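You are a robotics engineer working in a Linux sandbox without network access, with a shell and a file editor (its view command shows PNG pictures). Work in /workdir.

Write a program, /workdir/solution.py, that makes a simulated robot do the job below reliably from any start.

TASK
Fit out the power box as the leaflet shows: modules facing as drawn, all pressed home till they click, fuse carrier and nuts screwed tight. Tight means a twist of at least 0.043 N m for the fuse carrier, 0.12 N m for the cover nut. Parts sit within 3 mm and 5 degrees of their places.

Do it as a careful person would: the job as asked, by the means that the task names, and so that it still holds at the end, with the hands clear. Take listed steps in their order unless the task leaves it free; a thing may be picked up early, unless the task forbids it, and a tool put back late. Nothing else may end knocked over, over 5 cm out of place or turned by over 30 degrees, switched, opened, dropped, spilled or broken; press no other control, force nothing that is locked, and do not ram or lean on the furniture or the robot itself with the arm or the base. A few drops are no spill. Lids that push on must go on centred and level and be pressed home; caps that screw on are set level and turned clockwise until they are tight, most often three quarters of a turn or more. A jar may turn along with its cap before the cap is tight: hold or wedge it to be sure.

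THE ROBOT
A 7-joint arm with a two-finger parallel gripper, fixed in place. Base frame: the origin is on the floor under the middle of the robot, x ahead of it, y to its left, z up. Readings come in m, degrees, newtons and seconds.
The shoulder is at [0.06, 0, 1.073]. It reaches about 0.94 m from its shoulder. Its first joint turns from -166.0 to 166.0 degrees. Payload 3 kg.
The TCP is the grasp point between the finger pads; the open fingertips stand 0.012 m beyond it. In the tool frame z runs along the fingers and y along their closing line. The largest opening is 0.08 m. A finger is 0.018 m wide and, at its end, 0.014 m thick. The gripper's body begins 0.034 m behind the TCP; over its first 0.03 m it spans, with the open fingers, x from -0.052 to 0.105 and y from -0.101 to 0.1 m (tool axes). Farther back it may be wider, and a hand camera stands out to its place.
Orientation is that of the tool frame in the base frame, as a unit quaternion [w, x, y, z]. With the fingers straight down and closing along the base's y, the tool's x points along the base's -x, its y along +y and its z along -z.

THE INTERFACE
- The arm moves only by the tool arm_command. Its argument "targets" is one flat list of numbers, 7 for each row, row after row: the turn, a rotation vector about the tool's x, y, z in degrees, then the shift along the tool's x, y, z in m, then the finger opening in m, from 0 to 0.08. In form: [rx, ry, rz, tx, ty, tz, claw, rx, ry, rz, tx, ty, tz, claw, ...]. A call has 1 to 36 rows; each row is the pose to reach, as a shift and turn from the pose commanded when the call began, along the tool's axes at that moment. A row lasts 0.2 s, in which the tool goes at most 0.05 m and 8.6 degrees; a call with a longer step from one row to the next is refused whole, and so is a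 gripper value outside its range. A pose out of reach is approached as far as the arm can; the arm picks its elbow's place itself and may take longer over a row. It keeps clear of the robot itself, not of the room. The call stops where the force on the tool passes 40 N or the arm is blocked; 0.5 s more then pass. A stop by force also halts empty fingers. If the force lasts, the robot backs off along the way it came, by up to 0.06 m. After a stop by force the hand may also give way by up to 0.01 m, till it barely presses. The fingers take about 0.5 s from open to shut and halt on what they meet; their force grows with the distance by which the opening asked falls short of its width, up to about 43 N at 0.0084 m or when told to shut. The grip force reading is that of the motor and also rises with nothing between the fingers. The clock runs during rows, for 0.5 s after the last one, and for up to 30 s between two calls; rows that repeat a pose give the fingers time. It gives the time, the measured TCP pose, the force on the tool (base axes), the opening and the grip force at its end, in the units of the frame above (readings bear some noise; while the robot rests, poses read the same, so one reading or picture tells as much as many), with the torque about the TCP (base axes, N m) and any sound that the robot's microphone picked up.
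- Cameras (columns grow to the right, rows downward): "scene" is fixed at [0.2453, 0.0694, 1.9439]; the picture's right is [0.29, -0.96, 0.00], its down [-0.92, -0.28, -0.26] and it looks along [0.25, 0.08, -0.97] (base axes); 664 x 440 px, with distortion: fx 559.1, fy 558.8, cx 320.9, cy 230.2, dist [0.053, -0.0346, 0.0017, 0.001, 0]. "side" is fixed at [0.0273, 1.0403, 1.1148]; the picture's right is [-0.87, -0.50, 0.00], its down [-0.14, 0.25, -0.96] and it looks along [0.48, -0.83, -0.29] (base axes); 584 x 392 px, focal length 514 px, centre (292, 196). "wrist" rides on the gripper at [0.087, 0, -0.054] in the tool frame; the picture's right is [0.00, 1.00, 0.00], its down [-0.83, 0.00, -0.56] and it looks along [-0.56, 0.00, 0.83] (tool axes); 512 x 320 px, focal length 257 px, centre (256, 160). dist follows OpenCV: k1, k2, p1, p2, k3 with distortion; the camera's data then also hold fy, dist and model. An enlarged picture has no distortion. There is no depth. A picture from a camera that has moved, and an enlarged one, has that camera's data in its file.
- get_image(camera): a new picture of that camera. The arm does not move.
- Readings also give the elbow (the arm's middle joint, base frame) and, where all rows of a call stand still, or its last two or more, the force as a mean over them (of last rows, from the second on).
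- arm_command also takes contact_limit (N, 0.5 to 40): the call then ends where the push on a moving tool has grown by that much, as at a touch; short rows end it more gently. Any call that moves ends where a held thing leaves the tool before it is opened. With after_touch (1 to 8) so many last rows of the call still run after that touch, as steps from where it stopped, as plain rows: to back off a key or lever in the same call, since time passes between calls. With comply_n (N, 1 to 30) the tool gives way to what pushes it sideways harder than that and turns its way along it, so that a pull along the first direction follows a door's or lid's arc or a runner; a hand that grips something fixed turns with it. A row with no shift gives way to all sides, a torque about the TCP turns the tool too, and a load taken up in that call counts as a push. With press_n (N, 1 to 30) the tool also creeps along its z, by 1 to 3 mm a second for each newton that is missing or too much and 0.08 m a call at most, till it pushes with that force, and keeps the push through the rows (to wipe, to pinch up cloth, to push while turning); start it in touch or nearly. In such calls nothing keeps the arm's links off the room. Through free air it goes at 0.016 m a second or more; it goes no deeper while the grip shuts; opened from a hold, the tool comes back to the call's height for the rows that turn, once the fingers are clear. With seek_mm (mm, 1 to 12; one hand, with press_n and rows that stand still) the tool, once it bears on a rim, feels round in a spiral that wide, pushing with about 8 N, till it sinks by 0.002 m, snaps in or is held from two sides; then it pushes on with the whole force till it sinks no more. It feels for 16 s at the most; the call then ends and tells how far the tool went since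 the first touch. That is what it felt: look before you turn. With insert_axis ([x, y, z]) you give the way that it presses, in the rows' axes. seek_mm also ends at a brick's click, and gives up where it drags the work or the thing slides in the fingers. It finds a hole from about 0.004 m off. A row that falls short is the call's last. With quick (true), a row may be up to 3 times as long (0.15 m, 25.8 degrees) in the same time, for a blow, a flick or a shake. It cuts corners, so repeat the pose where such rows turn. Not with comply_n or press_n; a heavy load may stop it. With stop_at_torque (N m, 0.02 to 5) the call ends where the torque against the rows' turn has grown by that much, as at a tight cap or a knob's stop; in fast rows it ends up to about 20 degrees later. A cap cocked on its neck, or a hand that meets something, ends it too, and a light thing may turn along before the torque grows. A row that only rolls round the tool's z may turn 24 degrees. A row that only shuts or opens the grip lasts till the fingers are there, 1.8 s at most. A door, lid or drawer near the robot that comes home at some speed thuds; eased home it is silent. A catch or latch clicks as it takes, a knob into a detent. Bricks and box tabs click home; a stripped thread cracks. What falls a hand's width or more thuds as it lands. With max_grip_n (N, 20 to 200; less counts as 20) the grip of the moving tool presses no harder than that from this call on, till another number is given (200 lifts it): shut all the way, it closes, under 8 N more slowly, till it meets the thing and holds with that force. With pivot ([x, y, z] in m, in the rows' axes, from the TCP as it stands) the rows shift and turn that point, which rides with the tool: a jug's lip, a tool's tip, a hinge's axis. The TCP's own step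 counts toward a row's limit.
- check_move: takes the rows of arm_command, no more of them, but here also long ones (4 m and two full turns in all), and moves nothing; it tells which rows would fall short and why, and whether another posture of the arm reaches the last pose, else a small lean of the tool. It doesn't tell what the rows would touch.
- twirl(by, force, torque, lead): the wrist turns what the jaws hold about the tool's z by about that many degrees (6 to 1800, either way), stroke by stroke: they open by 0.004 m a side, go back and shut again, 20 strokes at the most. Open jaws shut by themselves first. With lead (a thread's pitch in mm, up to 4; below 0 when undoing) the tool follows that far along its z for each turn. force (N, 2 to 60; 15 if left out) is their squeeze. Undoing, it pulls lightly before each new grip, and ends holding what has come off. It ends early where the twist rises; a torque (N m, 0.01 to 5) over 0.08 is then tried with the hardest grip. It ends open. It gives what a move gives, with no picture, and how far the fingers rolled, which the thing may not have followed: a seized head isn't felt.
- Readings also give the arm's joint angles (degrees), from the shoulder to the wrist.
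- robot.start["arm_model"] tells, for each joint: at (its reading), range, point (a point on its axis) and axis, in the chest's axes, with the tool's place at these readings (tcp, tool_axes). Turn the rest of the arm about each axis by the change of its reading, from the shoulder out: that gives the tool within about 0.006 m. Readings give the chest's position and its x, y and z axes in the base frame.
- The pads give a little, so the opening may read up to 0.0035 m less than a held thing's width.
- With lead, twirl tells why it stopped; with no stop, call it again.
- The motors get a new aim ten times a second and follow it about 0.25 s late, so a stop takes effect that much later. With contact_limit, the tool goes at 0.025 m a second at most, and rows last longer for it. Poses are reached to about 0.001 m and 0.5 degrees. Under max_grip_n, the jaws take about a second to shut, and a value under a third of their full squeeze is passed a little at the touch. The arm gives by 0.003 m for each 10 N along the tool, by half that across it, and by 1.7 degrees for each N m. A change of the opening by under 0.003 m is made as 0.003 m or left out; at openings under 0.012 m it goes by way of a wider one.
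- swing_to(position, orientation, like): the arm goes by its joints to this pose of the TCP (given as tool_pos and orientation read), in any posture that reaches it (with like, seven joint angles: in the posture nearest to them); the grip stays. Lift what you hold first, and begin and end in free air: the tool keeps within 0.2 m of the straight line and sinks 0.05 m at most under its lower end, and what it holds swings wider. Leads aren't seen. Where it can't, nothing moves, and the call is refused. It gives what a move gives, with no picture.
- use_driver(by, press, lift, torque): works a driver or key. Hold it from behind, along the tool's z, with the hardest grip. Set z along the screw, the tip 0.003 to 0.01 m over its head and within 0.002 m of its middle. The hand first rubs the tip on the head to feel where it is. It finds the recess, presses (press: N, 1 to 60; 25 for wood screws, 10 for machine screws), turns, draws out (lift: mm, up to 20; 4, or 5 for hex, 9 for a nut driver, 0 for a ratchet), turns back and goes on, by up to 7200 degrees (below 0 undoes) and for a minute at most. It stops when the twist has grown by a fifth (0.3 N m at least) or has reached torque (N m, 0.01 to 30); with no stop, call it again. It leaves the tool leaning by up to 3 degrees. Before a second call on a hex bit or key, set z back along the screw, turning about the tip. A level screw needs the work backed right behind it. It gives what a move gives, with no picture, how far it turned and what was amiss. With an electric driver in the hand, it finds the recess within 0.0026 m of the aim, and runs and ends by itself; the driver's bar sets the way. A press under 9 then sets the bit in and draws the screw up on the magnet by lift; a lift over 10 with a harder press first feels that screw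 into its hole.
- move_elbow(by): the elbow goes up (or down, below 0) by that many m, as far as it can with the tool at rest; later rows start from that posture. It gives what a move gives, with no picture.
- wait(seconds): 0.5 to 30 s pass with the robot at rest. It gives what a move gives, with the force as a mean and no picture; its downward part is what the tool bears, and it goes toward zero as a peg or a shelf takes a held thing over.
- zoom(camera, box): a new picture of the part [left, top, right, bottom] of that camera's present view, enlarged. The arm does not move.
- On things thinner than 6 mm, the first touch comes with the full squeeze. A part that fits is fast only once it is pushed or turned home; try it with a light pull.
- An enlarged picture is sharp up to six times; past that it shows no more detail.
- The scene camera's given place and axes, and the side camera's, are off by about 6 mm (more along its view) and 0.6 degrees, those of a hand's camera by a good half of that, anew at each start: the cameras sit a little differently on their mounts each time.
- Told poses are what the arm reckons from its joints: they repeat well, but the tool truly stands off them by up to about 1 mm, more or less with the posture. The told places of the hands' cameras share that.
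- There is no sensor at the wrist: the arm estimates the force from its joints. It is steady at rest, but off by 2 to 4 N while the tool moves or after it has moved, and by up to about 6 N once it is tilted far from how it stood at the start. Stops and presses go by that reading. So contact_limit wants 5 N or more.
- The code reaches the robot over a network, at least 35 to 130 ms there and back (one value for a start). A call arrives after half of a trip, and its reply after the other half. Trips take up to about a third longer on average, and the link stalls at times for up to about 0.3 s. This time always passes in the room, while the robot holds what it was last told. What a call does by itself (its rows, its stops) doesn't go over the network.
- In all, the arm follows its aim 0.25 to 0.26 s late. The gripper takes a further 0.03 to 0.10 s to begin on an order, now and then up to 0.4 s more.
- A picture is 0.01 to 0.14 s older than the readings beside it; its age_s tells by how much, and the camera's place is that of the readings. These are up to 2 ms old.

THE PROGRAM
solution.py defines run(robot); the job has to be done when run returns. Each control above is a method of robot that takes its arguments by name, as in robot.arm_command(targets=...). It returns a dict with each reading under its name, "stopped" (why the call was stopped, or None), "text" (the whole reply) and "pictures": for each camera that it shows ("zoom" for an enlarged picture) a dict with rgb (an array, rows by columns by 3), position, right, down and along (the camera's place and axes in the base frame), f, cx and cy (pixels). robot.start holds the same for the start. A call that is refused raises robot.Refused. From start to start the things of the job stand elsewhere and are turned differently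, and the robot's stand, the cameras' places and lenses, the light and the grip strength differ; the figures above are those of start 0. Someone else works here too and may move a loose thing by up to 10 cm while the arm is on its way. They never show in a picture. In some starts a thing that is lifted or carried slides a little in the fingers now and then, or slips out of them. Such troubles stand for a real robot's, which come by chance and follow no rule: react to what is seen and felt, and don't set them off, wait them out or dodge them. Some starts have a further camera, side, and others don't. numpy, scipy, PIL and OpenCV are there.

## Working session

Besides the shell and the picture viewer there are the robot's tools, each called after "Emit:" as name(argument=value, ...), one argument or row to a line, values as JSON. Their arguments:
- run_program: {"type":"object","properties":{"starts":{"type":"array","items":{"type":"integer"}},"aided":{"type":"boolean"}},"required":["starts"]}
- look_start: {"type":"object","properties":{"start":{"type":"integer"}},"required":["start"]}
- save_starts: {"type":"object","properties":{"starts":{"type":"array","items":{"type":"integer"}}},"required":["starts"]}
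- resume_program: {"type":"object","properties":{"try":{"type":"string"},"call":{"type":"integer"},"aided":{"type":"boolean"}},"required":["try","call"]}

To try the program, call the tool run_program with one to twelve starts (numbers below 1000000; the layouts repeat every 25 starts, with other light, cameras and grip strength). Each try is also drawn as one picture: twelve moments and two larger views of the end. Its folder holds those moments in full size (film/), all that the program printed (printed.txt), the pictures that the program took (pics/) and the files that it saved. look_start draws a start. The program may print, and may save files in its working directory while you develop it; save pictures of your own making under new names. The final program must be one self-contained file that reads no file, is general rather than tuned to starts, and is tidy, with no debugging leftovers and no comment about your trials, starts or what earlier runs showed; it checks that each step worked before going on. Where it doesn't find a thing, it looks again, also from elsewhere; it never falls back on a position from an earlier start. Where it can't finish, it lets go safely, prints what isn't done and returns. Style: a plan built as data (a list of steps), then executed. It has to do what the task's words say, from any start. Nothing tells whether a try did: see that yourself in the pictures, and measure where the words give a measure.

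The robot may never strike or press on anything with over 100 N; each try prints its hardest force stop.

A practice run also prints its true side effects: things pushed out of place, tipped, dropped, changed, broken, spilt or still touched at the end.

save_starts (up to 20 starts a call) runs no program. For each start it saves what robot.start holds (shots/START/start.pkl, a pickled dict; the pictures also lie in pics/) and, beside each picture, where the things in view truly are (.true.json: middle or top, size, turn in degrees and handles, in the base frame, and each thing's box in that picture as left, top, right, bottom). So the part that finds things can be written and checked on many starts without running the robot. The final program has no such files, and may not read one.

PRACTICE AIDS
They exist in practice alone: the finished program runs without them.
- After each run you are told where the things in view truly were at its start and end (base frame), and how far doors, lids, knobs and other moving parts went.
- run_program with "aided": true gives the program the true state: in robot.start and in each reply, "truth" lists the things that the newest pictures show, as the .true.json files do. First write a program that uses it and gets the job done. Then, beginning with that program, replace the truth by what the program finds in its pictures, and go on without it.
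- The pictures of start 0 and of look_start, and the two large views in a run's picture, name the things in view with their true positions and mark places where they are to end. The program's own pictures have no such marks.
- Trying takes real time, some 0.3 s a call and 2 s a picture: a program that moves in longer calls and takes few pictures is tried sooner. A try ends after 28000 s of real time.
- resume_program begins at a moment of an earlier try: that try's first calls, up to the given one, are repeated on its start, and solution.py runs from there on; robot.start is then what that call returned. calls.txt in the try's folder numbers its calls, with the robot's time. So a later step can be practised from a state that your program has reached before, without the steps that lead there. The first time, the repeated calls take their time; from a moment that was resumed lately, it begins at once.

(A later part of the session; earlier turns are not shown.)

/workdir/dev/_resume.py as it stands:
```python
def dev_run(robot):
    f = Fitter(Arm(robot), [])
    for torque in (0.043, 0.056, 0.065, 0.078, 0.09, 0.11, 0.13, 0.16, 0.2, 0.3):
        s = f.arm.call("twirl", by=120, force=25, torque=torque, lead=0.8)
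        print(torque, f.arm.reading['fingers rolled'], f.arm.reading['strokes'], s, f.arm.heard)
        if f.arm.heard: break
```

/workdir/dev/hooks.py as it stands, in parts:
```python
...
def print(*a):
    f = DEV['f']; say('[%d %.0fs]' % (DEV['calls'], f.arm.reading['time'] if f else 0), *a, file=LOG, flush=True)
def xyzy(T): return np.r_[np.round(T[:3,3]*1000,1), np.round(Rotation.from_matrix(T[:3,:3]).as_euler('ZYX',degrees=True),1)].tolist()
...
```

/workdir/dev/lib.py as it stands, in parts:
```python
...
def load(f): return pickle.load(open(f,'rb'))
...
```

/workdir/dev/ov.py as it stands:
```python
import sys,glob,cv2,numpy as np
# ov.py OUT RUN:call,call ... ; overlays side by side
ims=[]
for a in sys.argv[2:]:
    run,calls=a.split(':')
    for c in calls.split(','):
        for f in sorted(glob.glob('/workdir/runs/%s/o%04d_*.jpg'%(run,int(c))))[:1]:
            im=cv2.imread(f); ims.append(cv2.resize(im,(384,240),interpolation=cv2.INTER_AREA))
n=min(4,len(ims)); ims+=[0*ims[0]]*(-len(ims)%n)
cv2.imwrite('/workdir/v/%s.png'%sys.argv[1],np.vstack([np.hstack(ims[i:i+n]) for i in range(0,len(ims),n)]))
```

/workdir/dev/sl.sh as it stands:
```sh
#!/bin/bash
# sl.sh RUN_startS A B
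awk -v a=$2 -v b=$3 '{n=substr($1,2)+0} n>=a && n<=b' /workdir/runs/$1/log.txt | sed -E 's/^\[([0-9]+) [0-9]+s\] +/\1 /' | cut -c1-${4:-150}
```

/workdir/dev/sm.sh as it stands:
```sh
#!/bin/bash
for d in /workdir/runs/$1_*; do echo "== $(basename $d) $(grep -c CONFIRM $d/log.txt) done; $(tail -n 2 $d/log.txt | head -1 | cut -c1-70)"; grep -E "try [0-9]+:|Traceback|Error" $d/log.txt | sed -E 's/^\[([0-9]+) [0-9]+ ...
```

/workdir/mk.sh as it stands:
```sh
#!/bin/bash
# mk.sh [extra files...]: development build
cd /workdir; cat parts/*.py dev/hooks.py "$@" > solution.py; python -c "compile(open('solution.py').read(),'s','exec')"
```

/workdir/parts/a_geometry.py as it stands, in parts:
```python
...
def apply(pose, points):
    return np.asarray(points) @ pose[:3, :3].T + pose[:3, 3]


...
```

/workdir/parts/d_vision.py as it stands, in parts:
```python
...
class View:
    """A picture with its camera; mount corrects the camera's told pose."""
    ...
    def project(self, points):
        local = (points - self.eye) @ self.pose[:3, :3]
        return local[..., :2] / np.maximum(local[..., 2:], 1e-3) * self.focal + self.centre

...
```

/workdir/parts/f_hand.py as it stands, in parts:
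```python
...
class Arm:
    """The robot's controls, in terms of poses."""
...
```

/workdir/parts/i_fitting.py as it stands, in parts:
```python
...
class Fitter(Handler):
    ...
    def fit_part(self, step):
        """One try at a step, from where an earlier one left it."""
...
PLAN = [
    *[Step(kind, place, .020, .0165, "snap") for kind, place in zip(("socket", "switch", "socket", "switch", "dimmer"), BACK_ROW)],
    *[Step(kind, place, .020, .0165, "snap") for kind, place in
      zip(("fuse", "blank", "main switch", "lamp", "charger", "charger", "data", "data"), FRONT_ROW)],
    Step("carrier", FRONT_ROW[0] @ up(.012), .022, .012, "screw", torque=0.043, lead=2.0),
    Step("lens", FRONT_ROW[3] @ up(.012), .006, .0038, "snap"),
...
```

Emit:
run_program(
  starts=[41,42,43,44,45,46,47,48,49,50,51,52],
)

```text
start 41: the program ran to its end; ended at 3324 s after 1911 calls; force stops 2, the hardest at 40 N; side effects: none; picture: runs/030_start41/film.png
truly, at the start (base frame, m): cover plate middle [0.589, -0.289, 0.753], turned 74.0 degrees; socket module middle [0.69, 0.468, 0.756], turned -172.0 degrees; switch module middle [0.464, 0.048, 0.75], turned 179.0 degrees; socket module middle [0.557, 0.458, 0.756], turned 105.0 degrees; switch module middle [0.483, 0.441, 0.75], turned 128.0 degrees; dimmer module middle [0.534, 0.292, 0.76], turned 73.0 degrees; fuse module middle [0.546, 0.634, 0.751], turned 62.0 degrees; blank module middle [0.455, 0.298, 0.75], turned 31.0 degrees; main switch module middle [0.383, 0.274, 0.75], turned 8.0 degrees; lamp module middle [0.612, 0.258, 0.751], turned 54.0 degrees; charger module middle [0.859, 0.383, 0.75], turned 163.0 degrees; charger module middle [0.389, 0.406, 0.75], turned 116.0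 degrees; data module middle [0.439, 0.522, 0.75], turned 47.0 degrees; data module middle [0.664, 0.357, 0.75], turned 55.0 degrees; dimmer knob middle [0.4, -0.141, 0.776], turned -170.0 degrees; lamp lens middle [0.408, -0.185, 0.774], turned -170.0 degrees
truly, at the end (base frame, m): cover plate middle [0.589, -0.289, 0.753], turned 74.0 degrees; socket module middle [0.632, 0.1, 0.781], turned -90.0 degrees; switch module middle [0.633, 0.134, 0.783], turned -91.0 degrees; socket module middle [0.632, 0.169, 0.781], turned -90.0 degrees; switch module middle [0.633, 0.066, 0.783], turned -90.0 degrees; dimmer module middle [0.632, 0.031, 0.786], turned -90.0 degrees; fuse module middle [0.554, 0.18, 0.781], turned 90.0 degrees; blank module middle [0.555, 0.157, 0.781], turned 90.0 degrees; main switch module middle [0.555, 0.134, 0.783], turned -90.0 degrees; lamp module middle [0.555, 0.111, 0.784], turned -91.0 degrees; charger module middle [0.555, 0.065, 0.781], turned 90.0 degrees; charger module middle [0.555, 0.088, 0.781], turned 90.0 degrees; data module middle [0.555, 0.042, 0.781], turned -90.0 degrees; data module middle [0.555, 0.019, 0.781], turned -90.0 degrees; dimmer knob middle [0.4, -0.141, 0.776], turned -170.0 degrees; lamp lens middle [0.408, -0.185, 0.774], turned -170.0 degrees

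start 42: the program ran to its end; ended at 1644 s after 754 calls; force stops 0; side effects: none; picture: runs/030_start42/film.png
truly, at the start (base frame, m): cover plate middle [0.796, 0.079, 0.753], turned 137.0 degrees; socket module middle [0.364, 0.455, 0.756], turned 75.0 degrees; switch module middle [0.384, 0.57, 0.75], turned -145.0 degrees; socket module middle [0.247, 0.679, 0.756], turned 82.0 degrees; switch module middle [0.211, 0.462, 0.75], turned -86.0 degrees; dimmer module middle [0.15, 0.529, 0.76], turned 14.0 degrees; fuse module middle [0.288, 0.505, 0.751], turned 135.0 degrees; blank module middle [0.255, 0.405, 0.75], turned 170.0 degrees; main switch module middle [0.255, 0.806, 0.75], turned -130.0 degrees; lamp module middle [0.366, 0.803, 0.751], turned 119.0 degrees; charger module middle [0.371, 0.684, 0.75], turned 64.0 degrees; charger module middle [0.319, 0.357, 0.75], turned -23.0 degrees; data module middle [0.489, 0.587, 0.75], turned 135.0 degrees; data module middle [0.397, 0.29, 0.75], turned -142.0 degrees; dimmer knob middle [0.549, 0.132, 0.776], turned -146.0 degrees; lamp lens middle [0.574, 0.095, 0.774], turned -146.0 degrees
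truly, at the end (base frame, m): cover plate middle [0.525, 0.384, 0.798], turned 135.0 degrees; socket module middle [0.504, 0.46, 0.781], turned -45.0 degrees; switch module middle [0.578, 0.388, 0.783], turned -45.0 degrees; socket module middle [0.553, 0.412, 0.781], turned -45.0 degrees; switch module middle [0.529, 0.437, 0.783], turned -45.0 degrees; dimmer module middle [0.602, 0.363, 0.786], turned -45.0 degrees; fuse module middle [0.441, 0.413, 0.781], turned 135.0 degrees; blank module middle [0.457, 0.397, 0.781], turned 135.0 degrees; main switch module middle [0.474, 0.381, 0.783], turned -45.0 degrees; lamp module middle [0.489, 0.364, 0.785], turned -45.0 degrees; charger module middle [0.523, 0.333, 0.781], turned 135.0 degrees; charger module middle [0.506, 0.349, 0.781], turned -45.0 degrees; data module middle [0.555, 0.3, 0.781], turned -44.0 degrees; data module middle [0.539, 0.316, 0.781], turned -45.0 degrees; dimmer knob middle [0.602, 0.363, 0.805], turned -148.0 degrees; lamp lens middle [0.489, 0.364, 0.805], turned -11.0 degrees

start 43: the program ran to its end; ended at 1782 s after 824 calls; force stops 0; side effects: none; picture: runs/030_start43/film.png
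truly, at the start (base frame, m): cover plate middle [0.735, 0.249, 0.753], turned -131.0 degrees; socket module middle [0.387, 0.68, 0.756], turned 111.0 degrees; switch module middle [0.116, 0.533, 0.75], turned 135.0 degrees; socket module middle [0.431, 0.259, 0.756], turned -34.0 degrees; switch module middle [0.343, 0.391, 0.75], turned 23.0 degrees; dimmer module middle [0.198, 0.546, 0.76], turned 155.0 degrees; fuse module middle [0.41, 0.491, 0.752], turned 110.0 degrees; blank module middle [0.149, 0.688, 0.75], turned 105.0 degrees; main switch module middle [0.229, 0.709, 0.75], turned -114.0 degrees; lamp module middle [0.185, 0.794, 0.751], turned 94.0 degrees; charger module middle [0.091, 0.614, 0.75], turned -101.0 degrees; charger module middle [0.515, 0.582, 0.75], turned -17.0 degrees; data module middle [0.348, 0.607, 0.75], turned 85.0 degrees; data module middle [0.316, 0.783, 0.75], turned -87.0 degrees; dimmer knob middle [0.502, 0.153, 0.776], turned -124.0 degrees; lamp lens middle [0.539, 0.127, 0.774], turned -124.0 degrees
truly, at the end (base frame, m): cover plate middle [0.525, 0.385, 0.798], turned -45.0 degrees; socket module middle [0.553, 0.412, 0.781], turned -45.0 degrees; switch module middle [0.578, 0.388, 0.783], turned -45.0 degrees; socket module middle [0.504, 0.46, 0.781], turned -45.0 degrees; switch module middle [0.529, 0.436, 0.783], turned -45.0 degrees; dimmer module middle [0.602, 0.363, 0.786], turned -45.0 degrees; fuse module middle [0.441, 0.413, 0.781], turned -45.0 degrees; blank module middle [0.458, 0.397, 0.781], turned 135.0 degrees; main switch module middle [0.474, 0.381, 0.783], turned -45.0 degrees; lamp module middle [0.49, 0.365, 0.784], turned 135.0 degrees; charger module middle [0.506, 0.349,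 0.781], turned -45.0 degrees; charger module middle [0.523, 0.332, 0.781], turned 135.0 degrees; data module middle [0.539, 0.316, 0.781], turned -45.0 degrees; data module middle [0.555, 0.3, 0.781], turned -45.0 degrees; dimmer knob middle [0.602, 0.363, 0.805], turned -95.0 degrees; lamp lens middle [0.49, 0.365, 0.804], turned -154.0 degrees

start 44: the program ran to its end; ended at 1595 s after 693 calls; force stops 1, the hardest at 40 N; side effects: none; picture: runs/030_start44/film.png
truly, at the start (base frame, m): cover plate middle [0.62, -0.305, 0.753], turned 179.0 degrees; socket module middle [0.597, 0.461, 0.756], turned 101.0 degrees; switch module middle [0.486, 0.375, 0.75], turned 83.0 degrees; socket module middle [0.354, 0.322, 0.756], turned -48.0 degrees; switch module middle [0.534, 0.16, 0.75], turned 33.0 degrees; dimmer module middle [0.458, 0.216, 0.76], turned -66.0 degrees; fuse module middle [0.689, 0.347, 0.751], turned 9.0 degrees; blank module middle [0.373, -0.092, 0.75], turned -80.0 degrees; main switch module middle [0.414, 0.48, 0.75], turned -177.0 degrees; lamp module middle [0.348, 0.112, 0.751], turned 22.0 degrees; charger module middle [0.345, 0.468, 0.75], turned -136.0 degrees; charger module middle [0.342, -0.028, 0.75], turned -118.0 degrees; data module middle [0.586, 0.258, 0.75], turned -37.0 degrees; data module middle [0.605, 0.108, 0.75], turned -173.0 degrees; dimmer knob middle [0.367, -0.169, 0.776], turned 174.0 degrees; lamp lens middle [0.362, -0.213, 0.774], turned 174.0 degrees
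truly, at the end (base frame, m): cover plate middle [0.493, 0.0, 0.798], turned -90.0 degrees; socket module middle [0.532, 0.0, 0.781], turned -90.0 degrees; switch module middle [0.533, -0.034, 0.783], turned -90.0 degrees; socket module middle [0.532, 0.069, 0.781], turned -90.0 degrees; switch module middle [0.533, 0.035, 0.783], turned -90.0 degrees; dimmer module middle [0.532, -0.069, 0.786], turned -90.0 degrees; fuse module middle [0.454, 0.08, 0.781], turned 90.0 degrees; blank module middle [0.455, 0.058, 0.781], turned 90.0 degrees; main switch module middle [0.455, 0.035, 0.783], turned -90.0 degrees; lamp module middle [0.455, 0.011, 0.784], turned 90.0 degrees; charger module middle [0.455, -0.035, 0.781], turned -90.0 degrees; charger module middle [0.455, -0.011, 0.781], turned 90.0 degrees; data module middle [0.454, -0.08, 0.782], turned -89.0 degrees; data module middle [0.455, -0.058, 0.781], turned -90.0 degrees; dimmer knob middle [0.532, -0.069, 0.805], turned 173.0 degrees; lamp lens middle [0.454, 0.011, 0.804], turned -66.0 degrees

start 45: the program ran to its end; ended at 803 s after 426 calls; force stops 0; side effects: none; picture: runs/030_start45/film.png
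truly, at the start (base frame, m): cover plate middle [0.737, 0.253, 0.753], turned -76.0 degrees; socket module middle [0.375, 0.601, 0.756], turned -108.0 degrees; switch module middle [0.253, 0.834, 0.75], turned 134.0 degrees; socket module middle [0.109, 0.76, 0.756], turned 131.0 degrees; switch module middle [0.18, 0.631, 0.75], turned 0.0 degrees; dimmer module middle [-0.021, 0.771, 0.76], turned -150.0 degrees; fuse module middle [-0.065, 0.707, 0.751], turned 143.0 degrees; blank module middle [0.033, 0.44, 0.75], turned 136.0 degrees; main switch module middle [0.227, 0.304, 0.75], turned -112.0 degrees; lamp module middle [0.249, 0.586, 0.751], turned -20.0 degrees; charger module middle [0.136, 0.567, 0.75], turned -30.0 degrees; charger module middle [0.219, 0.717, 0.75], turned 50.0 degrees; data module middle [0.173, 0.493, 0.75], turned -61.0 degrees; data module middle [0.024, 0.588, 0.75], turned -2.0 degrees; dimmer knob middle [0.4, 0.166, 0.776], turned -135.0 degrees; lamp lens middle [0.432, 0.134, 0.774], turned -135.0 degrees
truly, at the end (base frame, m): cover plate middle [0.737, 0.253, 0.753], turned -76.0 degrees; socket module middle [0.327, 0.496, 0.781], turned -45.0 degrees; switch module middle [0.199, 0.91, 0.75], turned 149.0 degrees; socket module middle [0.376, 0.447, 0.781], turned -45.0 degrees; switch module middle [0.352, 0.472, 0.783], turned -45.0 degrees; dimmer module middle [-0.021, 0.771, 0.76], turned -150.0 degrees; fuse module middle [-0.065, 0.707, 0.751], turned 143.0 degrees; blank module middle [0.033, 0.44, 0.75], turned 136.0 degrees; main switch module middle [0.227, 0.304, 0.75], turned -112.0 degrees; lamp module middle [0.249, 0.586, 0.751], turned -20.0 degrees; charger module middle [0.136, 0.567, 0.75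], turned -30.0 degrees; charger module middle [0.219, 0.717, 0.75], turned 50.0 degrees; data module middle [0.173, 0.493, 0.75], turned -61.0 degrees; data module middle [0.024, 0.588, 0.75], turned -2.0 degrees; dimmer knob middle [0.4, 0.166, 0.776], turned -135.0 degrees; lamp lens middle [0.432, 0.134, 0.774], turned -135.0 degrees

start 46: the program ran to its end; ended at 2090 s after 1027 calls; force stops 0; side effects: none; picture: runs/030_start46/film.png
truly, at the start (base frame, m): cover plate middle [0.761, 0.272, 0.753], turned 17.0 degrees; socket module middle [0.241, 0.699, 0.756], turned -55.0 degrees; switch module middle [0.239, 0.816, 0.75], turned -177.0 degrees; socket module middle [0.108, 0.83, 0.756], turned -105.0 degrees; switch module middle [0.323, 0.245, 0.75], turned -159.0 degrees; dimmer module middle [0.062, 0.648, 0.76], turned 46.0 degrees; fuse module middle [0.142, 0.561, 0.751], turned 154.0 degrees; blank module middle [0.041, 0.744, 0.75], turned 31.0 degrees; main switch module middle [0.338, 0.774, 0.75], turned 102.0 degrees; lamp module middle [0.154, 0.436, 0.751], turned 100.0 degrees; charger module middle [0.02, 0.583, 0.75], turned 49.0 degrees; charger module middle [0.38, 0.635, 0.75], turned -133.0 degrees; data module middle [0.216, 0.354, 0.75], turned 150.0 degrees; data module middle [0.116, 0.689, 0.75], turned 73.0 degrees; dimmer knob middle [0.442, 0.214, 0.776], turned -140.0 degrees; lamp lens middle [0.47, 0.18, 0.774], turned -140.0 degrees
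truly, at the end (base frame, m): cover plate middle [0.383, 0.455, 0.798], turned 135.0 degrees; socket module middle [0.363, 0.531, 0.781], turned -45.0 degrees; switch module middle [0.436, 0.458, 0.783], turned -45.0 degrees; socket module middle [0.412, 0.482, 0.781], turned -45.0 degrees; switch module middle [0.388, 0.507, 0.783], turned -45.0 degrees; dimmer module middle [0.46, 0.433, 0.786], turned -45.0 degrees; fuse module middle [0.299, 0.484, 0.781], turned -45.0 degrees; blank module middle [0.316, 0.468, 0.781], turned 135.0 degrees; main switch module middle [0.332, 0.452, 0.783], turned -45.0 degrees; lamp module middle [0.349, 0.436, 0.784], turned 135.0 degrees; charger module middle [0.365, 0.419, 0.781], turned 135.0 degrees; charger module middle [0.381, 0.403, 0.781], turned -45.0 degrees; data module middle [0.397, 0.387, 0.781], turned -45.0 degrees; data module middle [0.414, 0.371, 0.781], turned -45.0 degrees; dimmer knob middle [0.46, 0.433, 0.805], turned -141.0 degrees; lamp lens middle [0.349, 0.436, 0.804], turned -5.0 degrees

start 47: the program ran to its end; ended at 1507 s after 650 calls; force stops 0; side effects: none; picture: runs/030_start47/film.png
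truly, at the start (base frame, m): cover plate middle [0.09, -0.69, 0.753], turned 64.0 degrees; socket module middle [0.599, -0.085, 0.756], turned -60.0 degrees; switch module middle [0.659, -0.023, 0.75], turned -173.0 degrees; socket module middle [0.471, -0.259, 0.756], turned -175.0 degrees; switch module middle [0.389, -0.073, 0.75], turned 4.0 degrees; dimmer module middle [0.668, -0.213, 0.76], turned -91.0 degrees; fuse module middle [0.368, -0.196, 0.751], turned -52.0 degrees; blank module middle [0.157, -0.291, 0.75], turned -179.0 degrees; main switch module middle [0.614, 0.025, 0.75], turned -63.0 degrees; lamp module middle [0.2, -0.178, 0.751], turned -151.0 degrees; charger module middle [0.511, -0.011, 0.75], turned -27.0 degrees; charger module middle [0.445, 0.03, 0.75], turned 74.0 degrees; data module middle [0.546, -0.204, 0.75], turned 14.0 degrees; data module middle [0.526, -0.317, 0.75], turned 179.0 degrees; dimmer knob middle [0.017, -0.438, 0.776], turned 125.0 degrees; lamp lens middle [-0.02, -0.464, 0.774], turned 125.0 degrees
truly, at the end (base frame, m): cover plate middle [0.314, -0.384, 0.798], turned 45.0 degrees; socket module middle [0.341, -0.412, 0.781], turned -135.0 degrees; switch module middle [0.317, -0.436, 0.783], turned -135.0 degrees; socket module middle [0.39, -0.363, 0.781], turned -135.0 degrees; switch module middle [0.366, -0.388, 0.783], turned -135.0 degrees; dimmer module middle [0.292, -0.46, 0.786], turned -135.0 degrees; fuse module middle [0.343, -0.299, 0.781], turned 45.0 degrees; blank module middle [0.327, -0.316, 0.781], turned 45.0 degrees; main switch module middle [0.31, -0.332, 0.783], turned -135.0 degrees; lamp module middle [0.294, -0.349, 0.784], turned -135.0 degrees; charger module middle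 [0.262, -0.381, 0.781], turned 45.0 degrees; charger module middle [0.278, -0.365, 0.781], turned 45.0 degrees; data module middle [0.245, -0.397, 0.781], turned -135.0 degrees; data module middle [0.229, -0.414, 0.781], turned -135.0 degrees; dimmer knob middle [0.292, -0.46, 0.805], turned 116.0 degrees; lamp lens middle [0.294, -0.349, 0.804], turned -37.0 degrees

start 48: the program ran to its end; ended at 1879 s after 874 calls; force stops 1, the hardest at 40 N; side effects: none; picture: runs/030_start48/film.png
truly, at the start (base frame, m): cover plate middle [0.66, -0.172, 0.753], turned -83.0 degrees; socket module middle [0.482, 0.11, 0.756], turned 143.0 degrees; switch module middle [0.681, 0.356, 0.75], turned -53.0 degrees; socket module middle [0.605, 0.37, 0.756], turned 85.0 degrees; switch module middle [0.465, 0.21, 0.75], turned 141.0 degrees; dimmer module middle [0.759, 0.548, 0.76], turned -169.0 degrees; fuse module middle [0.537, 0.486, 0.751], turned 173.0 degrees; blank module middle [0.674, 0.446, 0.75], turned 20.0 degrees; main switch module middle [0.766, 0.373, 0.75], turned 124.0 degrees; lamp module middle [0.745, 0.181, 0.751], turned -176.0 degrees; charger module middle [0.673, 0.561, 0.75], turned 26.0 degrees; charger module middle [0.47, 0.31, 0.75], turned -120.0 degrees; data module middle [0.564, 0.605, 0.75], turned 109.0 degrees; data module middle [0.462, 0.396, 0.75], turned -154.0 degrees; dimmer knob middle [0.52, 0.019, 0.776], turned -179.0 degrees; lamp lens middle [0.52, -0.026, 0.774], turned -179.0 degrees
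truly, at the end (base frame, m): cover plate middle [0.643, 0.151, 0.798], turned -90.0 degrees; socket module middle [0.682, 0.219, 0.781], turned -90.0 degrees; switch module middle [0.683, 0.116, 0.783], turned -90.0 degrees; socket module middle [0.682, 0.15, 0.781], turned -90.0 degrees; switch module middle [0.683, 0.185, 0.783], turned -90.0 degrees; dimmer module middle [0.682, 0.081, 0.786], turned -90.0 degrees; fuse module middle [0.604, 0.23, 0.781], turned 90.0 degrees; blank module middle [0.605, 0.207, 0.781], turned 90.0 degrees; main switch module middle [0.605, 0.184, 0.783], turned -90.0 degrees; lamp module middle [0.605, 0.162, 0.784], turned 90.0 degrees; charger module middle [0.605, 0.116, 0.781], turned 90.0 degrees; charger module middle [0.605, 0.138, 0.781], turned -90.0 degrees; data module middle [0.604, 0.07, 0.781], turned -89.0 degrees; data module middle [0.605, 0.092, 0.781], turned -90.0 degrees; dimmer knob middle [0.682, 0.081, 0.805], turned -145.0 degrees; lamp lens middle [0.605, 0.162, 0.804], turned -154.0 degrees

start 49: the program ran to its end; ended at 1643 s after 733 calls; force stops 0; side effects: none; picture: runs/030_start49/film.png
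truly, at the start (base frame, m): cover plate middle [0.623, -0.205, 0.753], turned -86.0 degrees; socket module middle [0.557, 0.355, 0.756], turned -171.0 degrees; switch module middle [0.562, 0.643, 0.75], turned 39.0 degrees; socket module middle [0.503, 0.469, 0.756], turned 135.0 degrees; switch module middle [0.462, 0.037, 0.75], turned 147.0 degrees; dimmer module middle [0.717, 0.571, 0.76], turned -48.0 degrees; fuse module middle [0.511, 0.284, 0.751], turned -91.0 degrees; blank module middle [0.801, 0.31, 0.75], turned -161.0 degrees; main switch module middle [0.776, 0.479, 0.75], turned -151.0 degrees; lamp module middle [0.699, 0.246, 0.751], turned -140.0 degrees; charger module middle [0.423, 0.372, 0.75], turned 125.0 degrees; charger module middle [0.625, 0.327, 0.75], turned 125.0 degrees; data module middle [0.413, 0.272, 0.75], turned 145.0 degrees; data module middle [0.658, 0.414, 0.75], turned -109.0 degrees; dimmer knob middle [0.393, -0.048, 0.776], turned -153.0 degrees; lamp lens middle [0.413, -0.088, 0.774], turned -153.0 degrees
truly, at the end (base frame, m): cover plate middle [0.593, 0.1, 0.798], turned -90.0 degrees; socket module middle [0.632, 0.169, 0.781], turned -90.0 degrees; switch module middle [0.633, 0.065, 0.783], turned -90.0 degrees; socket module middle [0.632, 0.1, 0.781], turned -90.0 degrees; switch module middle [0.633, 0.134, 0.783], turned -90.0 degrees; dimmer module middle [0.632, 0.031, 0.786], turned -90.0 degrees; fuse module middle [0.554, 0.18, 0.781], turned 90.0 degrees; blank module middle [0.555, 0.157, 0.781], turned 90.0 degrees; main switch module middle [0.555, 0.134, 0.783], turned -90.0 degrees; lamp module middle [0.554, 0.111, 0.785], turned -90.0 degrees; charger module middle [0.555, 0.088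, 0.781], turned 90.0 degrees; charger module middle [0.555, 0.065, 0.781], turned 90.0 degrees; data module middle [0.555, 0.042, 0.781], turned -90.0 degrees; data module middle [0.555, 0.019, 0.781], turned -90.0 degrees; dimmer knob middle [0.632, 0.031, 0.805], turned -116.0 degrees; lamp lens middle [0.553, 0.111, 0.804], turned -123.0 degrees

start 50: the program ran to its end; ended at 1558 s after 687 calls; force stops 0; side effects: none; picture: runs/030_start50/film.png
truly, at the start (base frame, m): cover plate middle [0.726, -0.257, 0.753], turned -70.0 degrees; socket module middle [0.352, 0.405, 0.756], turned 13.0 degrees; switch module middle [0.624, 0.351, 0.75], turned 65.0 degrees; socket module middle [0.396, 0.306, 0.756], turned 17.0 degrees; switch module middle [0.664, 0.512, 0.75], turned 39.0 degrees; dimmer module middle [0.498, 0.424, 0.76], turned -27.0 degrees; fuse module middle [0.631, 0.26, 0.751], turned 90.0 degrees; blank module middle [0.401, 0.034, 0.75], turned -12.0 degrees; main switch module middle [0.333, 0.564, 0.75], turned 72.0 degrees; lamp module middle [0.411, 0.612, 0.751], turned 23.0 degrees; charger module middle [0.609, 0.433, 0.75], turned -114.0 degrees; charger module middle [0.814, 0.406, 0.75], turned 42.0 degrees; data module middle [0.426, 0.528, 0.75], turned -60.0 degrees; data module middle [0.349, 0.494, 0.75], turned -104.0 degrees; dimmer knob middle [0.441, -0.129, 0.776], turned 157.0 degrees; lamp lens middle [0.423, -0.171, 0.774], turned 157.0 degrees
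truly, at the end (base frame, m): cover plate middle [0.544, 0.099, 0.798], turned -90.0 degrees; socket module middle [0.582, 0.1, 0.781], turned -90.0 degrees; switch module middle [0.583, 0.134, 0.783], turned -90.0 degrees; socket module middle [0.582, 0.169, 0.781], turned -90.0 degrees; switch module middle [0.583, 0.065, 0.783], turned -90.0 degrees; dimmer module middle [0.582, 0.031, 0.786], turned -90.0 degrees; fuse module middle [0.504, 0.18, 0.781], turned -90.0 degrees; blank module middle [0.505, 0.157, 0.781], turned 90.0 degrees; main switch module middle [0.505, 0.134, 0.783], turned -90.0 degrees; lamp module middle [0.505, 0.111, 0.784], turned 90.0 degrees; charger module middle [0.505, 0.088, 0.781], turned 90.0 degrees; charger module middle [0.505, 0.065, 0.781], turned 90.0 degrees; data module middle [0.504, 0.019, 0.781], turned -91.0 degrees; data module middle [0.505, 0.042, 0.781], turned -90.0 degrees; dimmer knob middle [0.582, 0.031, 0.805], turned 156.0 degrees; lamp lens middle [0.504, 0.111, 0.804], turned -173.0 degrees

start 51: the program ran to its end; ended at 1577 s after 719 calls; force stops 0; side effects: none; picture: runs/030_start51/film.png
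truly, at the start (base frame, m): cover plate middle [0.13, -0.588, 0.753], turned -137.0 degrees; socket module middle [0.273, -0.208, 0.756], turned 96.0 degrees; switch module middle [0.478, -0.262, 0.75], turned -127.0 degrees; socket module middle [0.639, -0.176, 0.756], turned -61.0 degrees; switch module middle [0.415, -0.054, 0.75], turned -171.0 degrees; dimmer module middle [0.783, -0.262, 0.76], turned 115.0 degrees; fuse module middle [0.313, -0.128, 0.751], turned -160.0 degrees; blank module middle [0.587, -0.244, 0.75], turned 40.0 degrees; main switch module middle [0.588, -0.354, 0.75], turned -166.0 degrees; lamp module middle [0.517, -0.026, 0.751], turned -147.0 degrees; charger module middle [0.446, 0.027, 0.75], turned -152.0 degrees; charger module middle [0.701, -0.101, 0.75], turned -63.0 degrees; data module middle [0.722, 0.013, 0.75], turned 162.0 degrees; data module middle [0.554, -0.171, 0.75], turned -38.0 degrees; dimmer knob middle [0.042, -0.364, 0.776], turned 151.0 degrees; lamp lens middle [0.02, -0.404, 0.774], turned 151.0 degrees
truly, at the end (base frame, m): cover plate middle [0.349, -0.349, 0.798], turned -135.0 degrees; socket module middle [0.425, -0.327, 0.781], turned -135.0 degrees; switch module middle [0.352, -0.401, 0.783], turned -135.0 degrees; socket module middle [0.376, -0.376, 0.781], turned -135.0 degrees; switch module middle [0.401, -0.352, 0.783], turned -135.0 degrees; dimmer module middle [0.327, -0.425, 0.786], turned -135.0 degrees; fuse module middle [0.378, -0.264, 0.781], turned 45.0 degrees; blank module middle [0.362, -0.281, 0.781], turned 45.0 degrees; main switch module middle [0.346, -0.297, 0.783], turned -135.0 degrees; lamp module middle [0.329, -0.313, 0.784], turned -135.0 degrees; charger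 module middle [0.313, -0.33, 0.781], turned -135.0 degrees; charger module middle [0.297, -0.346, 0.781], turned 45.0 degrees; data module middle [0.264, -0.378, 0.781], turned -134.0 degrees; data module middle [0.281, -0.362, 0.781], turned -135.0 degrees; dimmer knob middle [0.327, -0.425, 0.805], turned 152.0 degrees; lamp lens middle [0.329, -0.313, 0.804], turned -104.0 degrees

start 52: the program ran to its end; ended at 1755 s after 786 calls; force stops 0; side effects: none; picture: runs/030_start52/film.png
truly, at the start (base frame, m): cover plate middle [0.727, -0.416, 0.753], turned 0.0 degrees; socket module middle [0.656, 0.145, 0.756], turned -167.0 degrees; switch module middle [0.487, 0.403, 0.75], turned 93.0 degrees; socket module middle [0.435, 0.184, 0.756], turned -116.0 degrees; switch module middle [0.491, -0.159, 0.75], turned 32.0 degrees; dimmer module middle [0.72, 0.428, 0.76], turned 5.0 degrees; fuse module middle [0.583, 0.156, 0.751], turned 119.0 degrees; blank module middle [0.752, 0.15, 0.75], turned -42.0 degrees; main switch module middle [0.629, 0.489, 0.75], turned -123.0 degrees; lamp module middle [0.707, 0.28, 0.751], turned 147.0 degrees; charger module middle [0.556, 0.38, 0.75], turned -110.0 degrees; charger module middle [0.784, 0.269, 0.75], turned -55.0 degrees; data module middle [0.741, 0.355, 0.75], turned 89.0 degrees; data module middle [0.442, 0.046, 0.75], turned 9.0 degrees; dimmer knob middle [0.504, -0.277, 0.776], turned -167.0 degrees; lamp lens middle [0.514, -0.321, 0.774], turned -167.0 degrees
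truly, at the end (base frame, m): cover plate middle [0.644, -0.051, 0.798], turned 90.0 degrees; socket module middle [0.682, -0.05, 0.781], turned -90.0 degrees; switch module middle [0.683, -0.085, 0.783], turned -90.0 degrees; socket module middle [0.682, 0.019, 0.781], turned -90.0 degrees; switch module middle [0.683, -0.015, 0.783], turned -90.0 degrees; dimmer module middle [0.682, -0.119, 0.786], turned -90.0 degrees; fuse module middle [0.604, 0.03, 0.781], turned -90.0 degrees; blank module middle [0.605, 0.007, 0.781], turned 90.0 degrees; main switch module middle [0.605, -0.016, 0.783], turned -90.0 degrees; lamp module middle [0.605, -0.039, 0.784], turned 90.0 degrees; charger module middle [0.605, -0.062, 0.781], turned -90.0 degrees; charger module middle [0.605, -0.085, 0.781], turned 90.0 degrees; data module middle [0.605, -0.131, 0.781], turned -90.0 degrees; data module middle [0.605, -0.108, 0.781], turned -90.0 degrees; dimmer knob middle [0.682, -0.119, 0.805], turned -159.0 degrees; lamp lens middle [0.605, -0.039, 0.804], turned 162.0 degrees
```

```bash
cd /workdir; dev/sm.sh 030
```

```text
== 030_start41 13 done; [1911 3324s] Not done: carrier, lens, knob, cover, nut, nut
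598 carrier, the carrier is no longer in its place; 740 carrier, the carrier is not to be found (x8 more)
== 030_start42 19 done; [754 1644s] The power box is fitted out.
327 main switch, the held thing left the tool; the commanded pose is n
== 030_start43 19 done; [824 1782s] The power box is fitted out.
71 switch, the held thing left the tool; the commanded pose is now the; 415 charger, the held thing left the tool; the commanded pose is now t (x1 more); 520 data, the held thing left the tool; the commanded pose is now the  (x1 more)
== 030_start44 19 done; [692 1595s] The power box is fitted out.
370 charger, the hand met something on its way down to the charger
== 030_start45 3 done; [426 803s] Not done: switch, dimmer, fuse, blank, main switch, lamp, c
128 switch, the jaws missed the switch; 154 switch, there is no way to take the switch (x8 more)
== 030_start46 19 done; [1027 2090s] The power box is fitted out.
82 switch, the held thing left the tool; the commanded pose is now the; 207 switch, the held thing left the tool; the commanded pose is now th (x2 more); 384 dimmer, the held thing left the tool; the commanded pose is now th; 699 data, the held thing left the tool; the commanded pose is now the  (x1 more); 944 cover, the held thing left the tool; the commanded pose is now the
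== 030_start47 21 done; [649 1507s] The power box is fitted out.
636 nut, the nut doesn't sit in its place
== 030_start48 20 done; [874 1879s] The power box is fitted out.
137 socket, the jaws missed the socket; 221 switch, the held thing left the tool; the commanded pose is now th; 292 dimmer, the held thing left the tool; the commanded pose is now th; 449 main switch, the held thing left the tool; the commanded pose is n; 858 nut, the turning was stopped: the force on the tool passed its lim
== 030_start49 19 done; [733 1643s] The power box is fitted out.

== 030_start50 19 done; [687 1558s] The power box is fitted out.
166 dimmer, the jaws missed the dimmer
== 030_start51 19 done; [718 1577s] The power box is fitted out.
269 blank, the jaws missed the blank
== 030_start52 19 done; [786 1755s] The power box is fitted out.
71 switch, the held thing left the tool; the commanded pose is now the; 147 switch, the jaws missed the switch; 247 fuse, the held thing left the tool; the commanded pose is now the  (x1 more)
```

```bash
cd /workdir; dev/sl.sh 030_start41 570 660 200 | grep -v "saw \(lens\|nut\|knob\|rack\|cover\)" | head -50; echo; dev/sl.sh 030_start45 120 156 150 | grep "switch\|touch\|WITH"; echo; dev/sl.sh 030_start47 615 650 200;  echo; dev/sl.sh 030_start48 845 874 230; echo; dev/sl.sh 030_start44 362 372 200
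```

```text
570 saw carrier 539 [192.5, 68.0, -37.5, -132.3, 89.8, 165.8] 
572 touch short by 0.2 [ 0.4  1.2 -2.4]
574 picked carrier width 14.8 of 16.0 pitch 25 cost 0.7
578 in hand [-10.0, -0.5, 9.0, -179.5, 68.1, -179.9] moved [-0.8  0.4  0.1] [ 0.   2.6 -0. ] gain 62
580 in hand [-10.3, -1.0, 9.0, -179.1, 69.7, -179.4] moved [-0.1  0.5  0.3] [-0.1  1.6  0.2] gain 26
581 box seen [0.2, 0.1, -1.0, -0.0, -0.0, -0.0]
583 in hand [-10.3, -0.4, 8.9, -178.8, 69.8, -179.1] moved [-0.1 -0.6 -0. ] [-0.   0.1  0.1] gain 7
584 box seen [0.1, 0.3, 0.5, -0.0, 0.0, -0.0]
586 in hand [-10.2, -0.3, 8.7, -178.6, 69.4, -178.9] moved [-0.1 -0.2 -0.1] [-0.  -0.4  0.1] gain 16
587 box seen [-0.4, -1.2, 1.7, 0.0, 0.0, 0.0]
589 in hand [-10.3, -0.6, 9.0, -178.5, 69.8, -178.8] moved [0.2 0.3 0.2] [-0.   0.4  0. ] gain 20
590 box seen [-0.2, -0.6, 0.7, 0.0, 0.0, 0.0]
591 touch short by 5.7 [1.9 1.1 2.6]
591 ease [1.9 1.1 2.6] [1.9 1.1 2.6] 0.0
597 touch short by -0.3 [ 0.5 -1.6  1.2]
598 carrier, try 1: the carrier is no longer in its place
598 WITHDRAW None 0.0 [-78.5, -31.2, 34.4, 74.5, -1.8, 179.5]
621 saw carrier 107 [-83.6, -46.9, 22.3, 90.2, 0.1, 0.1] REJECTED
629 SURVEY () missing ['carrier']
629 STEP 13 carrier real 1855
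640 saw carrier 102 [120.2, -60.7, -37.1, -142.2, 89.8, 115.6] REJECTED
643 saw carrier 141 [123.4, -9.4, -37.2, -131.4, 89.9, 49.0] REJECTED
644 saw carrier 274 [123.4, 3.3, -37.3, -136.8, 89.8, -136.8] REJECTED
654 saw carrier 0 [-9.8, 80.6, -37.1, -136.8, 89.8, -157.0] REJECTED
658 saw carrier 73 [-82.6, -46.6, 22.3, 90.3, 0.1, 0.1] REJECTED
658 saw carrier 0 [-77.2, -25.6, 8.7, 90.2, 0.1, 0.1] REJECTED
658 saw carrier 0 [-45.7, 22.0, 16.1, -138.6, 89.8, 48.9] REJECTED

122 STEP 3 switch real 483
125 saw switch 1786 [-359.7, 224.8, -33.6, 178.3, -81.0, 0.6] 
127 touch short by -1.6 [-0.7  0.2 -0.1]
128 switch, try 1: the jaws missed the switch
128 WITHDRAW None 0.0 [-361.7, 222.6, -28.6, 89.1, -34.7, -179.9]
139 saw main switch 7296 [-3.8, -164.6, -34.0, -66.8, -80.9, -0.5] 
153 saw switch 2879 [-450.0, 240.7, -33.3, -165.7, -81.1, 0.2] 
154 saw switch 159 [-247.5, 325.7, -22.1, -172.1, 4.4, -76.2] REJECTED
154 STEP 3 switch real 606
154 switch, try 2: there is no way to take the switch
154 WITHDRAW None 0.0798 [-328.6, -106.8, 465.7, -89.6, -11.3, -180.0]

616 touch short by 0.2 [0.3 0.  0.1]
618 picked nut width 15.7 of 17.5 pitch -0 cost 0.7
620 in hand [-0.6, 0.2, 18.5, 150.0, 0.4, 179.7] moved [ 0.1  0.  -0. ] [ 0.1  0.6 -0. ] gain 37
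622 in hand [-0.4, 0.5, 18.5, 150.0, 0.6, 179.7] moved [-0.  -0.4 -0. ] [ 0.   0.1 -0. ] gain 36
623 box seen [-0.7, 0.4, -0.3, 0.0, -0.0, 0.0]
625 in hand [-0.5, 0.2, 18.5, 150.0, 0.6, 179.6] moved [0.  0.3 0. ] [ 0.1  0.  -0. ] gain 35
626 box seen [-0.8, 0.4, -0.5, -0.0, -0.0, 0.0]
627 touch short by 6.6 [-0.1 -0.5  1.9]
628 press 5  [0. 0. 0.] [-2.3 -0.2  3.8]
629 twirl (360, 0.12, 0.8) sank 0.5 360.0 False
631 twirl (1080, 0.12, 0.2) sank 1.2 980.0 False
633 twirl (1080, 0.12, 0.2) sank -0.3 830.0 True
634 twirl (45, 0.18, 0.2) sank -0.1 1.0 True
634 ease [ 0.1  0.1 -0.9] [ 0.1  0.1 -0.9] 0.0
636 box seen [1.2, 1.1, -1.4, -0.0, 0.1, 0.0]
636 UNCONFIRMED nut 1701 (np.True_, np.False_) [-0.3  0.4  1.1] [-0.3 -0.2 -0.1]
636 nut, try 1: the nut doesn't sit in its place
636 WITHDRAW None 0.0255 [108.0, -0.8, 116.6, -141.0, -1.2, 179.8]
638 box seen [1.3, 1.4, -2.1, -0.1, 0.2, 0.0]
638 UNCONFIRMED nut 1678 (np.True_, np.False_) [-0.6  0.4  0.3] [-0.3 -0.4 -0.1]
638 STEP 18 nut real 2339
641 touch short by 0.3 [ 0.1 -0.3  0. ]
643 press 5  [0. 0. 0.] [-0.2  0.9  4.6]
644 twirl (360, 0.12, 0.8) sank 0.0 2.0 True
645 twirl (45, 0.18, 0.2) sank -0.1 2.0 True
645 ease [-0.1 -0.6 -0.7] [-0.1 -0.6 -0.7] 0.0
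647 box seen [1.0, 0.4, -0.9, -0.1, 0.0, 0.0]
647 CONFIRM nut 1679 (np.True_, np.True_) [ 0.1 -0.3  1.8] [ 0.1 -0.2 -0.1]
647 WITHDRAW None 0.0255 [107.4, -0.4, 120.3, 170.1, -0.0, -179.9]
649 The power box is fitted out.
649 END real 2405

845 in hand [-0.5, -0.7, 17.7, -150.2, 0.7, 179.8] moved [-0.8  0.3 -0. ] [ 0.1  0.5 -0. ] gain 42
847 in hand [-0.1, -0.8, 17.7, -150.2, 0.7, 179.8] moved [0.3 0.3 0. ] [-0. -0. -0.] gain 41
848 box seen [-0.8, 1.3, -0.3, -0.0, 0.2, -0.1]
850 in hand [-0.4, -0.7, 17.7, -150.2, 0.7, 179.8] moved [-0.2 -0.2  0. ] [-0.1 -0.  -0. ] gain 42
851 box seen [-0.7, 1.5, -0.6, -0.0, 0.2, -0.0]
852 touch short by 6.6 [ 0.8 -1.   1.4]
853 press 5  [0. 0. 0.] [-3.1 -2.5  5.9]
854 twirl (360, 0.12, 0.8) sank 0.7 360.0 False
856 twirl (1080, 0.12, 0.2) sank 0.9 684.0 False
858 nut, try 1: the turning was stopped: the force on the tool passed its limit at 40 N (the readings are from after the stop); the commanded pose is now the measured one
858 WITHDRAW None 0.0229 [109.0, 0.6, 25.1, 135.5, -0.8, 179.3]
860 box seen [0.4, -0.4, -1.0, 0.1, 0.0, -0.1]
860 UNCONFIRMED nut 1713 (np.True_, np.False_) [ 0.3 -0.1  2.7] [0.5 0.1 0.1]
860 STEP 18 nut real 2959
864 touch short by 0.7 [ 1.5 -0.2 -1.1]
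866 press 5  [0. 0. 0.] [-1.4 -2.1  5.4]
867 twirl (360, 0.12, 0.8) sank 0.7 360.0 False
869 twirl (1080, 0.12, 0.2) sank 0.9 519.0 True
870 twirl (45, 0.18, 0.2) sank 0.0 10.0 True
870 ease [ 1.7  0.3 -0.4] [ 1.7  0.3 -0.4] 0.0
872 box seen [-1.4, 0.9, -1.5, -0.1, 0.0, 0.1]
872 CONFIRM nut 1560 (np.True_, np.True_) [ 0.3  1.  -1.6] [ 0.2  0.3 -0.1]
872 WITHDRAW None 0.027 [107.9, 0.5, 115.4, -51.9, 0.9, 179.7]
874 The power box is fitted out.
874 END real 3104

363 ease [-2.2  0.6 12.2] [-0.8  0.7  8. ] 0.0
366 box seen [-0.2, -0.3, 0.2, 0.0, -0.0, -0.1]
366 CONFIRM lamp 5694 (np.True_, np.True_) [ 0.4 -0.  -0.2] [-0.1 -0.3  0.1]
366 STEP 9 charger real 1274
368 saw charger 4184 [25.1, -149.8, -34.2, 152.6, 80.9, 0.7] 
370 touch short by 6.4 [ 1.1 -2.   0. ]
370 charger, try 1: the hand met something on its way down to the charger
370 WITHDRAW None 0.0481 [26.0, -151.9, -22.2, 62.1, -14.8, 179.4]
```

```bash
cd /workdir; python dev/ov.py a 030_start41:578,583,589,590 ; python - <<'E'
import pickle,cv2,glob,numpy as np
ims=[]
fs=[f for f in sorted(glob.glob(f'/workdir/runs/030_start41/p[0-9]*.pkl')) if int(f[-8:-4])>598]
for f in fs:
    d=pickle.load(open(f,'rb'))
    if d['position'][2]<1.15 and d['f']>300:
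        im=d['rgb'][:,:,::-1].copy(); im=cv2.resize(im,(768,480)); cv2.putText(im,f'{f[-8:-4]}',(4,24),0,.9,(0,255,255),2); ims.append(im)
        if len(ims)==2: break
a=cv2.imread('/workdir/v/a.png'); 
b=[cv2.resize(cv2.imread(glob.glob(f'/workdir/runs/030_start41/o{n:04d}_*')[0]),(768,480)) for n in (583,589)]
cv2.imwrite('/workdir/v/a.png',np.vstack([np.hstack(b),np.hstack(ims)]))
E
sed -n 590,600p runs/030_start41/calls.txt | cut -c1-200; dev/sl.sh 030_start44 368 410 150 | grep "charger\|touch"
```

```text
590 979.2 s get_image
591 982.3 s arm_command
592 983.3 s arm_command
593 984.9 s arm_command
594 987.0 s swing_to
595 988.9 s swing_to
596 990.5 s arm_command
597 993.8 s arm_command
598 994.7 s arm_command
599 996.9 s arm_command
600 998.1 s arm_command
368 saw charger 4184 [25.1, -149.8, -34.2, 152.6, 80.9, 0.7] 
370 touch short by 6.4 [ 1.1 -2.   0. ]
370 charger, try 1: the hand met something on its way down to the charger
380 saw charger 5814 [26.0, -149.2, -34.1, 152.8, 81.0, 0.6] 
388 saw charger 4559 [-469.6, -145.9, -33.6, 134.5, 81.1, 0.7] 
388 STEP 9 charger real 1370
391 saw charger 5080 [25.2, -149.3, -34.2, 152.3, 81.1, 0.2] 
393 touch short by 0.3 [-0.3 -2.2 -0.3]
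395 picked charger width 31.6 of 34.2 pitch -15 cost 3.2
399 touch short by 5.5 [0.3 2.6 1.5]
402 saw charger 4605 [-276.4, -78.1, -34.1, -111.8, 81.0, -0.1] 
406 saw charger 6841 [-275.6, -77.0, -34.2, -111.7, 80.7, 0.0] 
408 touch short by 0.5 [ 0.  -0.9  0.7]
410 picked charger width 45.1 of 45.0 pitch -25 cost 0.9
```

View /workdir/v/a.png

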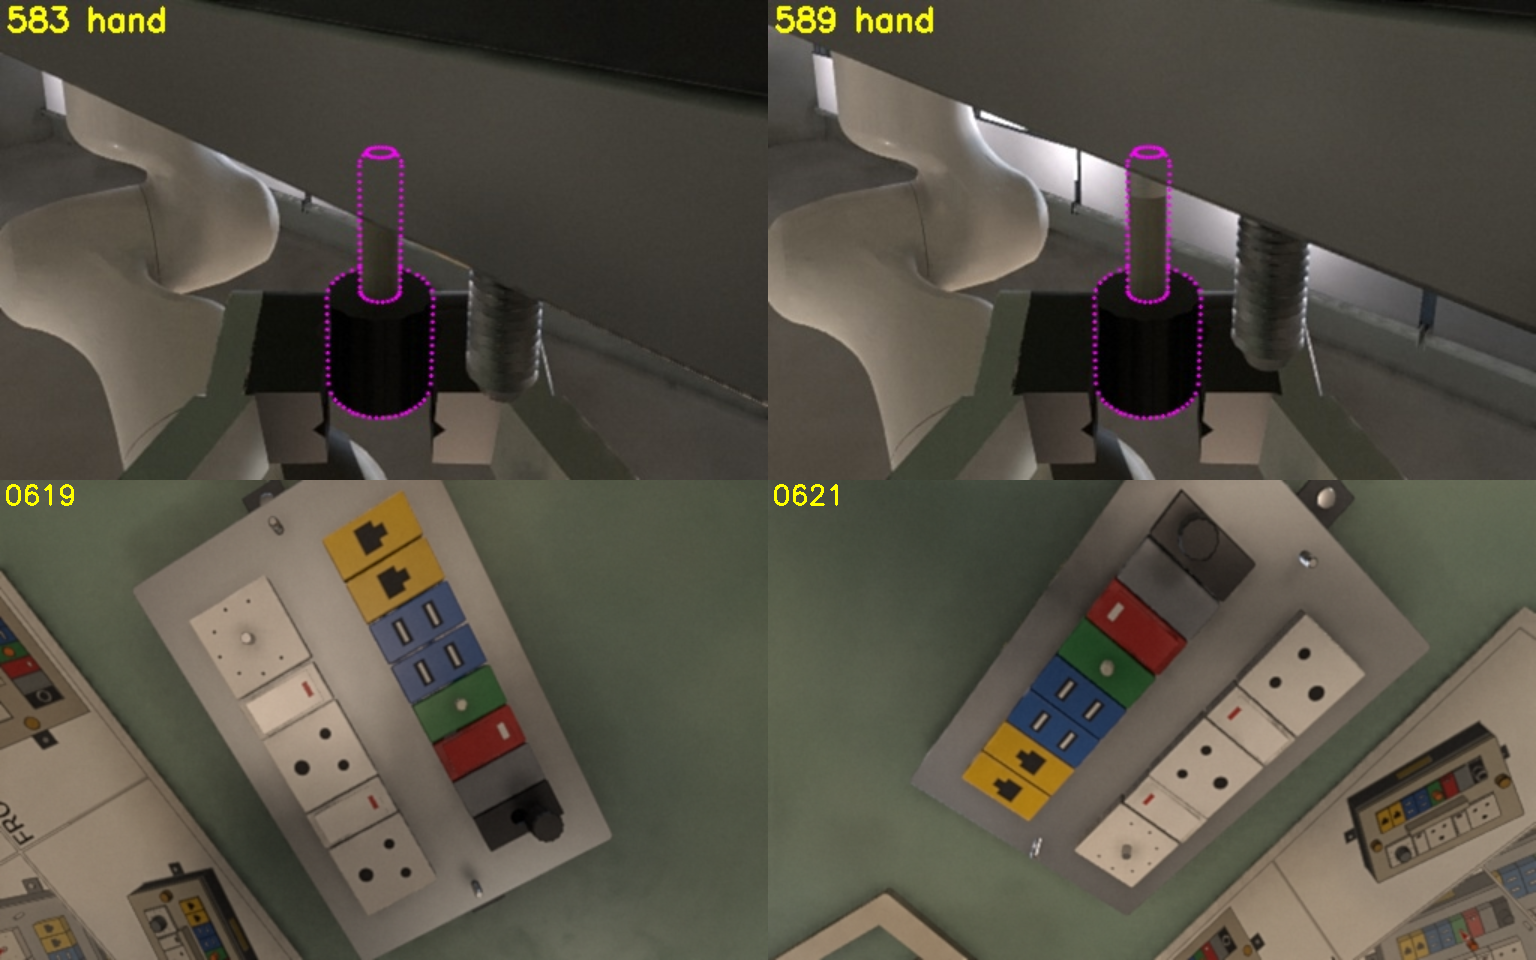

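```bash
cd /workdir; cat dev/res.py; ls shots/16/pics runs/030_start41/pics | head; ls runs/030_start41/film
```

```text
import sys, base64, pickle
run, k = sys.argv[1], int(sys.argv[2]); body = sys.argv[3] if len(sys.argv) > 3 else f'    print("UNDONE", [s.kind for s in carry_out(f, PLAN[{k}:])])'
raw = open(f'/workdir/runs/{run}/state{k:02d}.pkl', 'rb').read()
open('/workdir/dev/_resume.py', 'w').write(f'def dev_run(robot):\n    f = restore(robot, {base64.b64encode(raw)!r})\n{body}\n')
print('call', pickle.loads(raw)[3])
runs/030_start41/pics:
000_scene.json
000_scene.png
000_side.json
000_side.png
000_wrist.json
000_wrist.png
002_wrist.json
002_wrist.png
004_zoom.json
00_0s.png
01_73s.png
02_162s.png
03_317s.png
04_607s.png
05_836s.png
06_1160s.png
07_1593s.png
08_2180s.png
09_2553s.png
10_2989s.png
11_3324s.png
```

```bash
cd /workdir; python dev/res.py 030_start41 13 "$(cat <<'E'
    import sys
    old = Arm.call
    def call(self, control, **k):
        r = old(self, control, **k)
        print('call', control, xyzy(inv(f.box) @ self.pose), self.width, self.force, r, self.reading['text'][:150].replace('\n',' '))
        if DEV['calls'] > DEV['from'] + 20:
            cam = robot.start['pictures'].get('side') or robot.get_image(camera='side')['pictures']['side']
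            v = View(cam, np.eye(4)); p = v.project(apply(f.box, [-.08, -.039, .02]))
            im = robot.zoom(camera='side', box=[p[0]-45, p[1]-30, p[0]+45, p[1]+30])['pictures']['zoom']['rgb']
            cv2.imwrite('s%04d.jpg' % DEV['calls'], im[:, :, ::-1])
        return r
    Arm.call = call; DEV['from'] = DEV['calls']
    try: f.fit_part(PLAN[13])
    except Trouble as e: print('TROUBLE', e)
E
)"; ./mk.sh dev/_resume.py
```

```text
call 568
```

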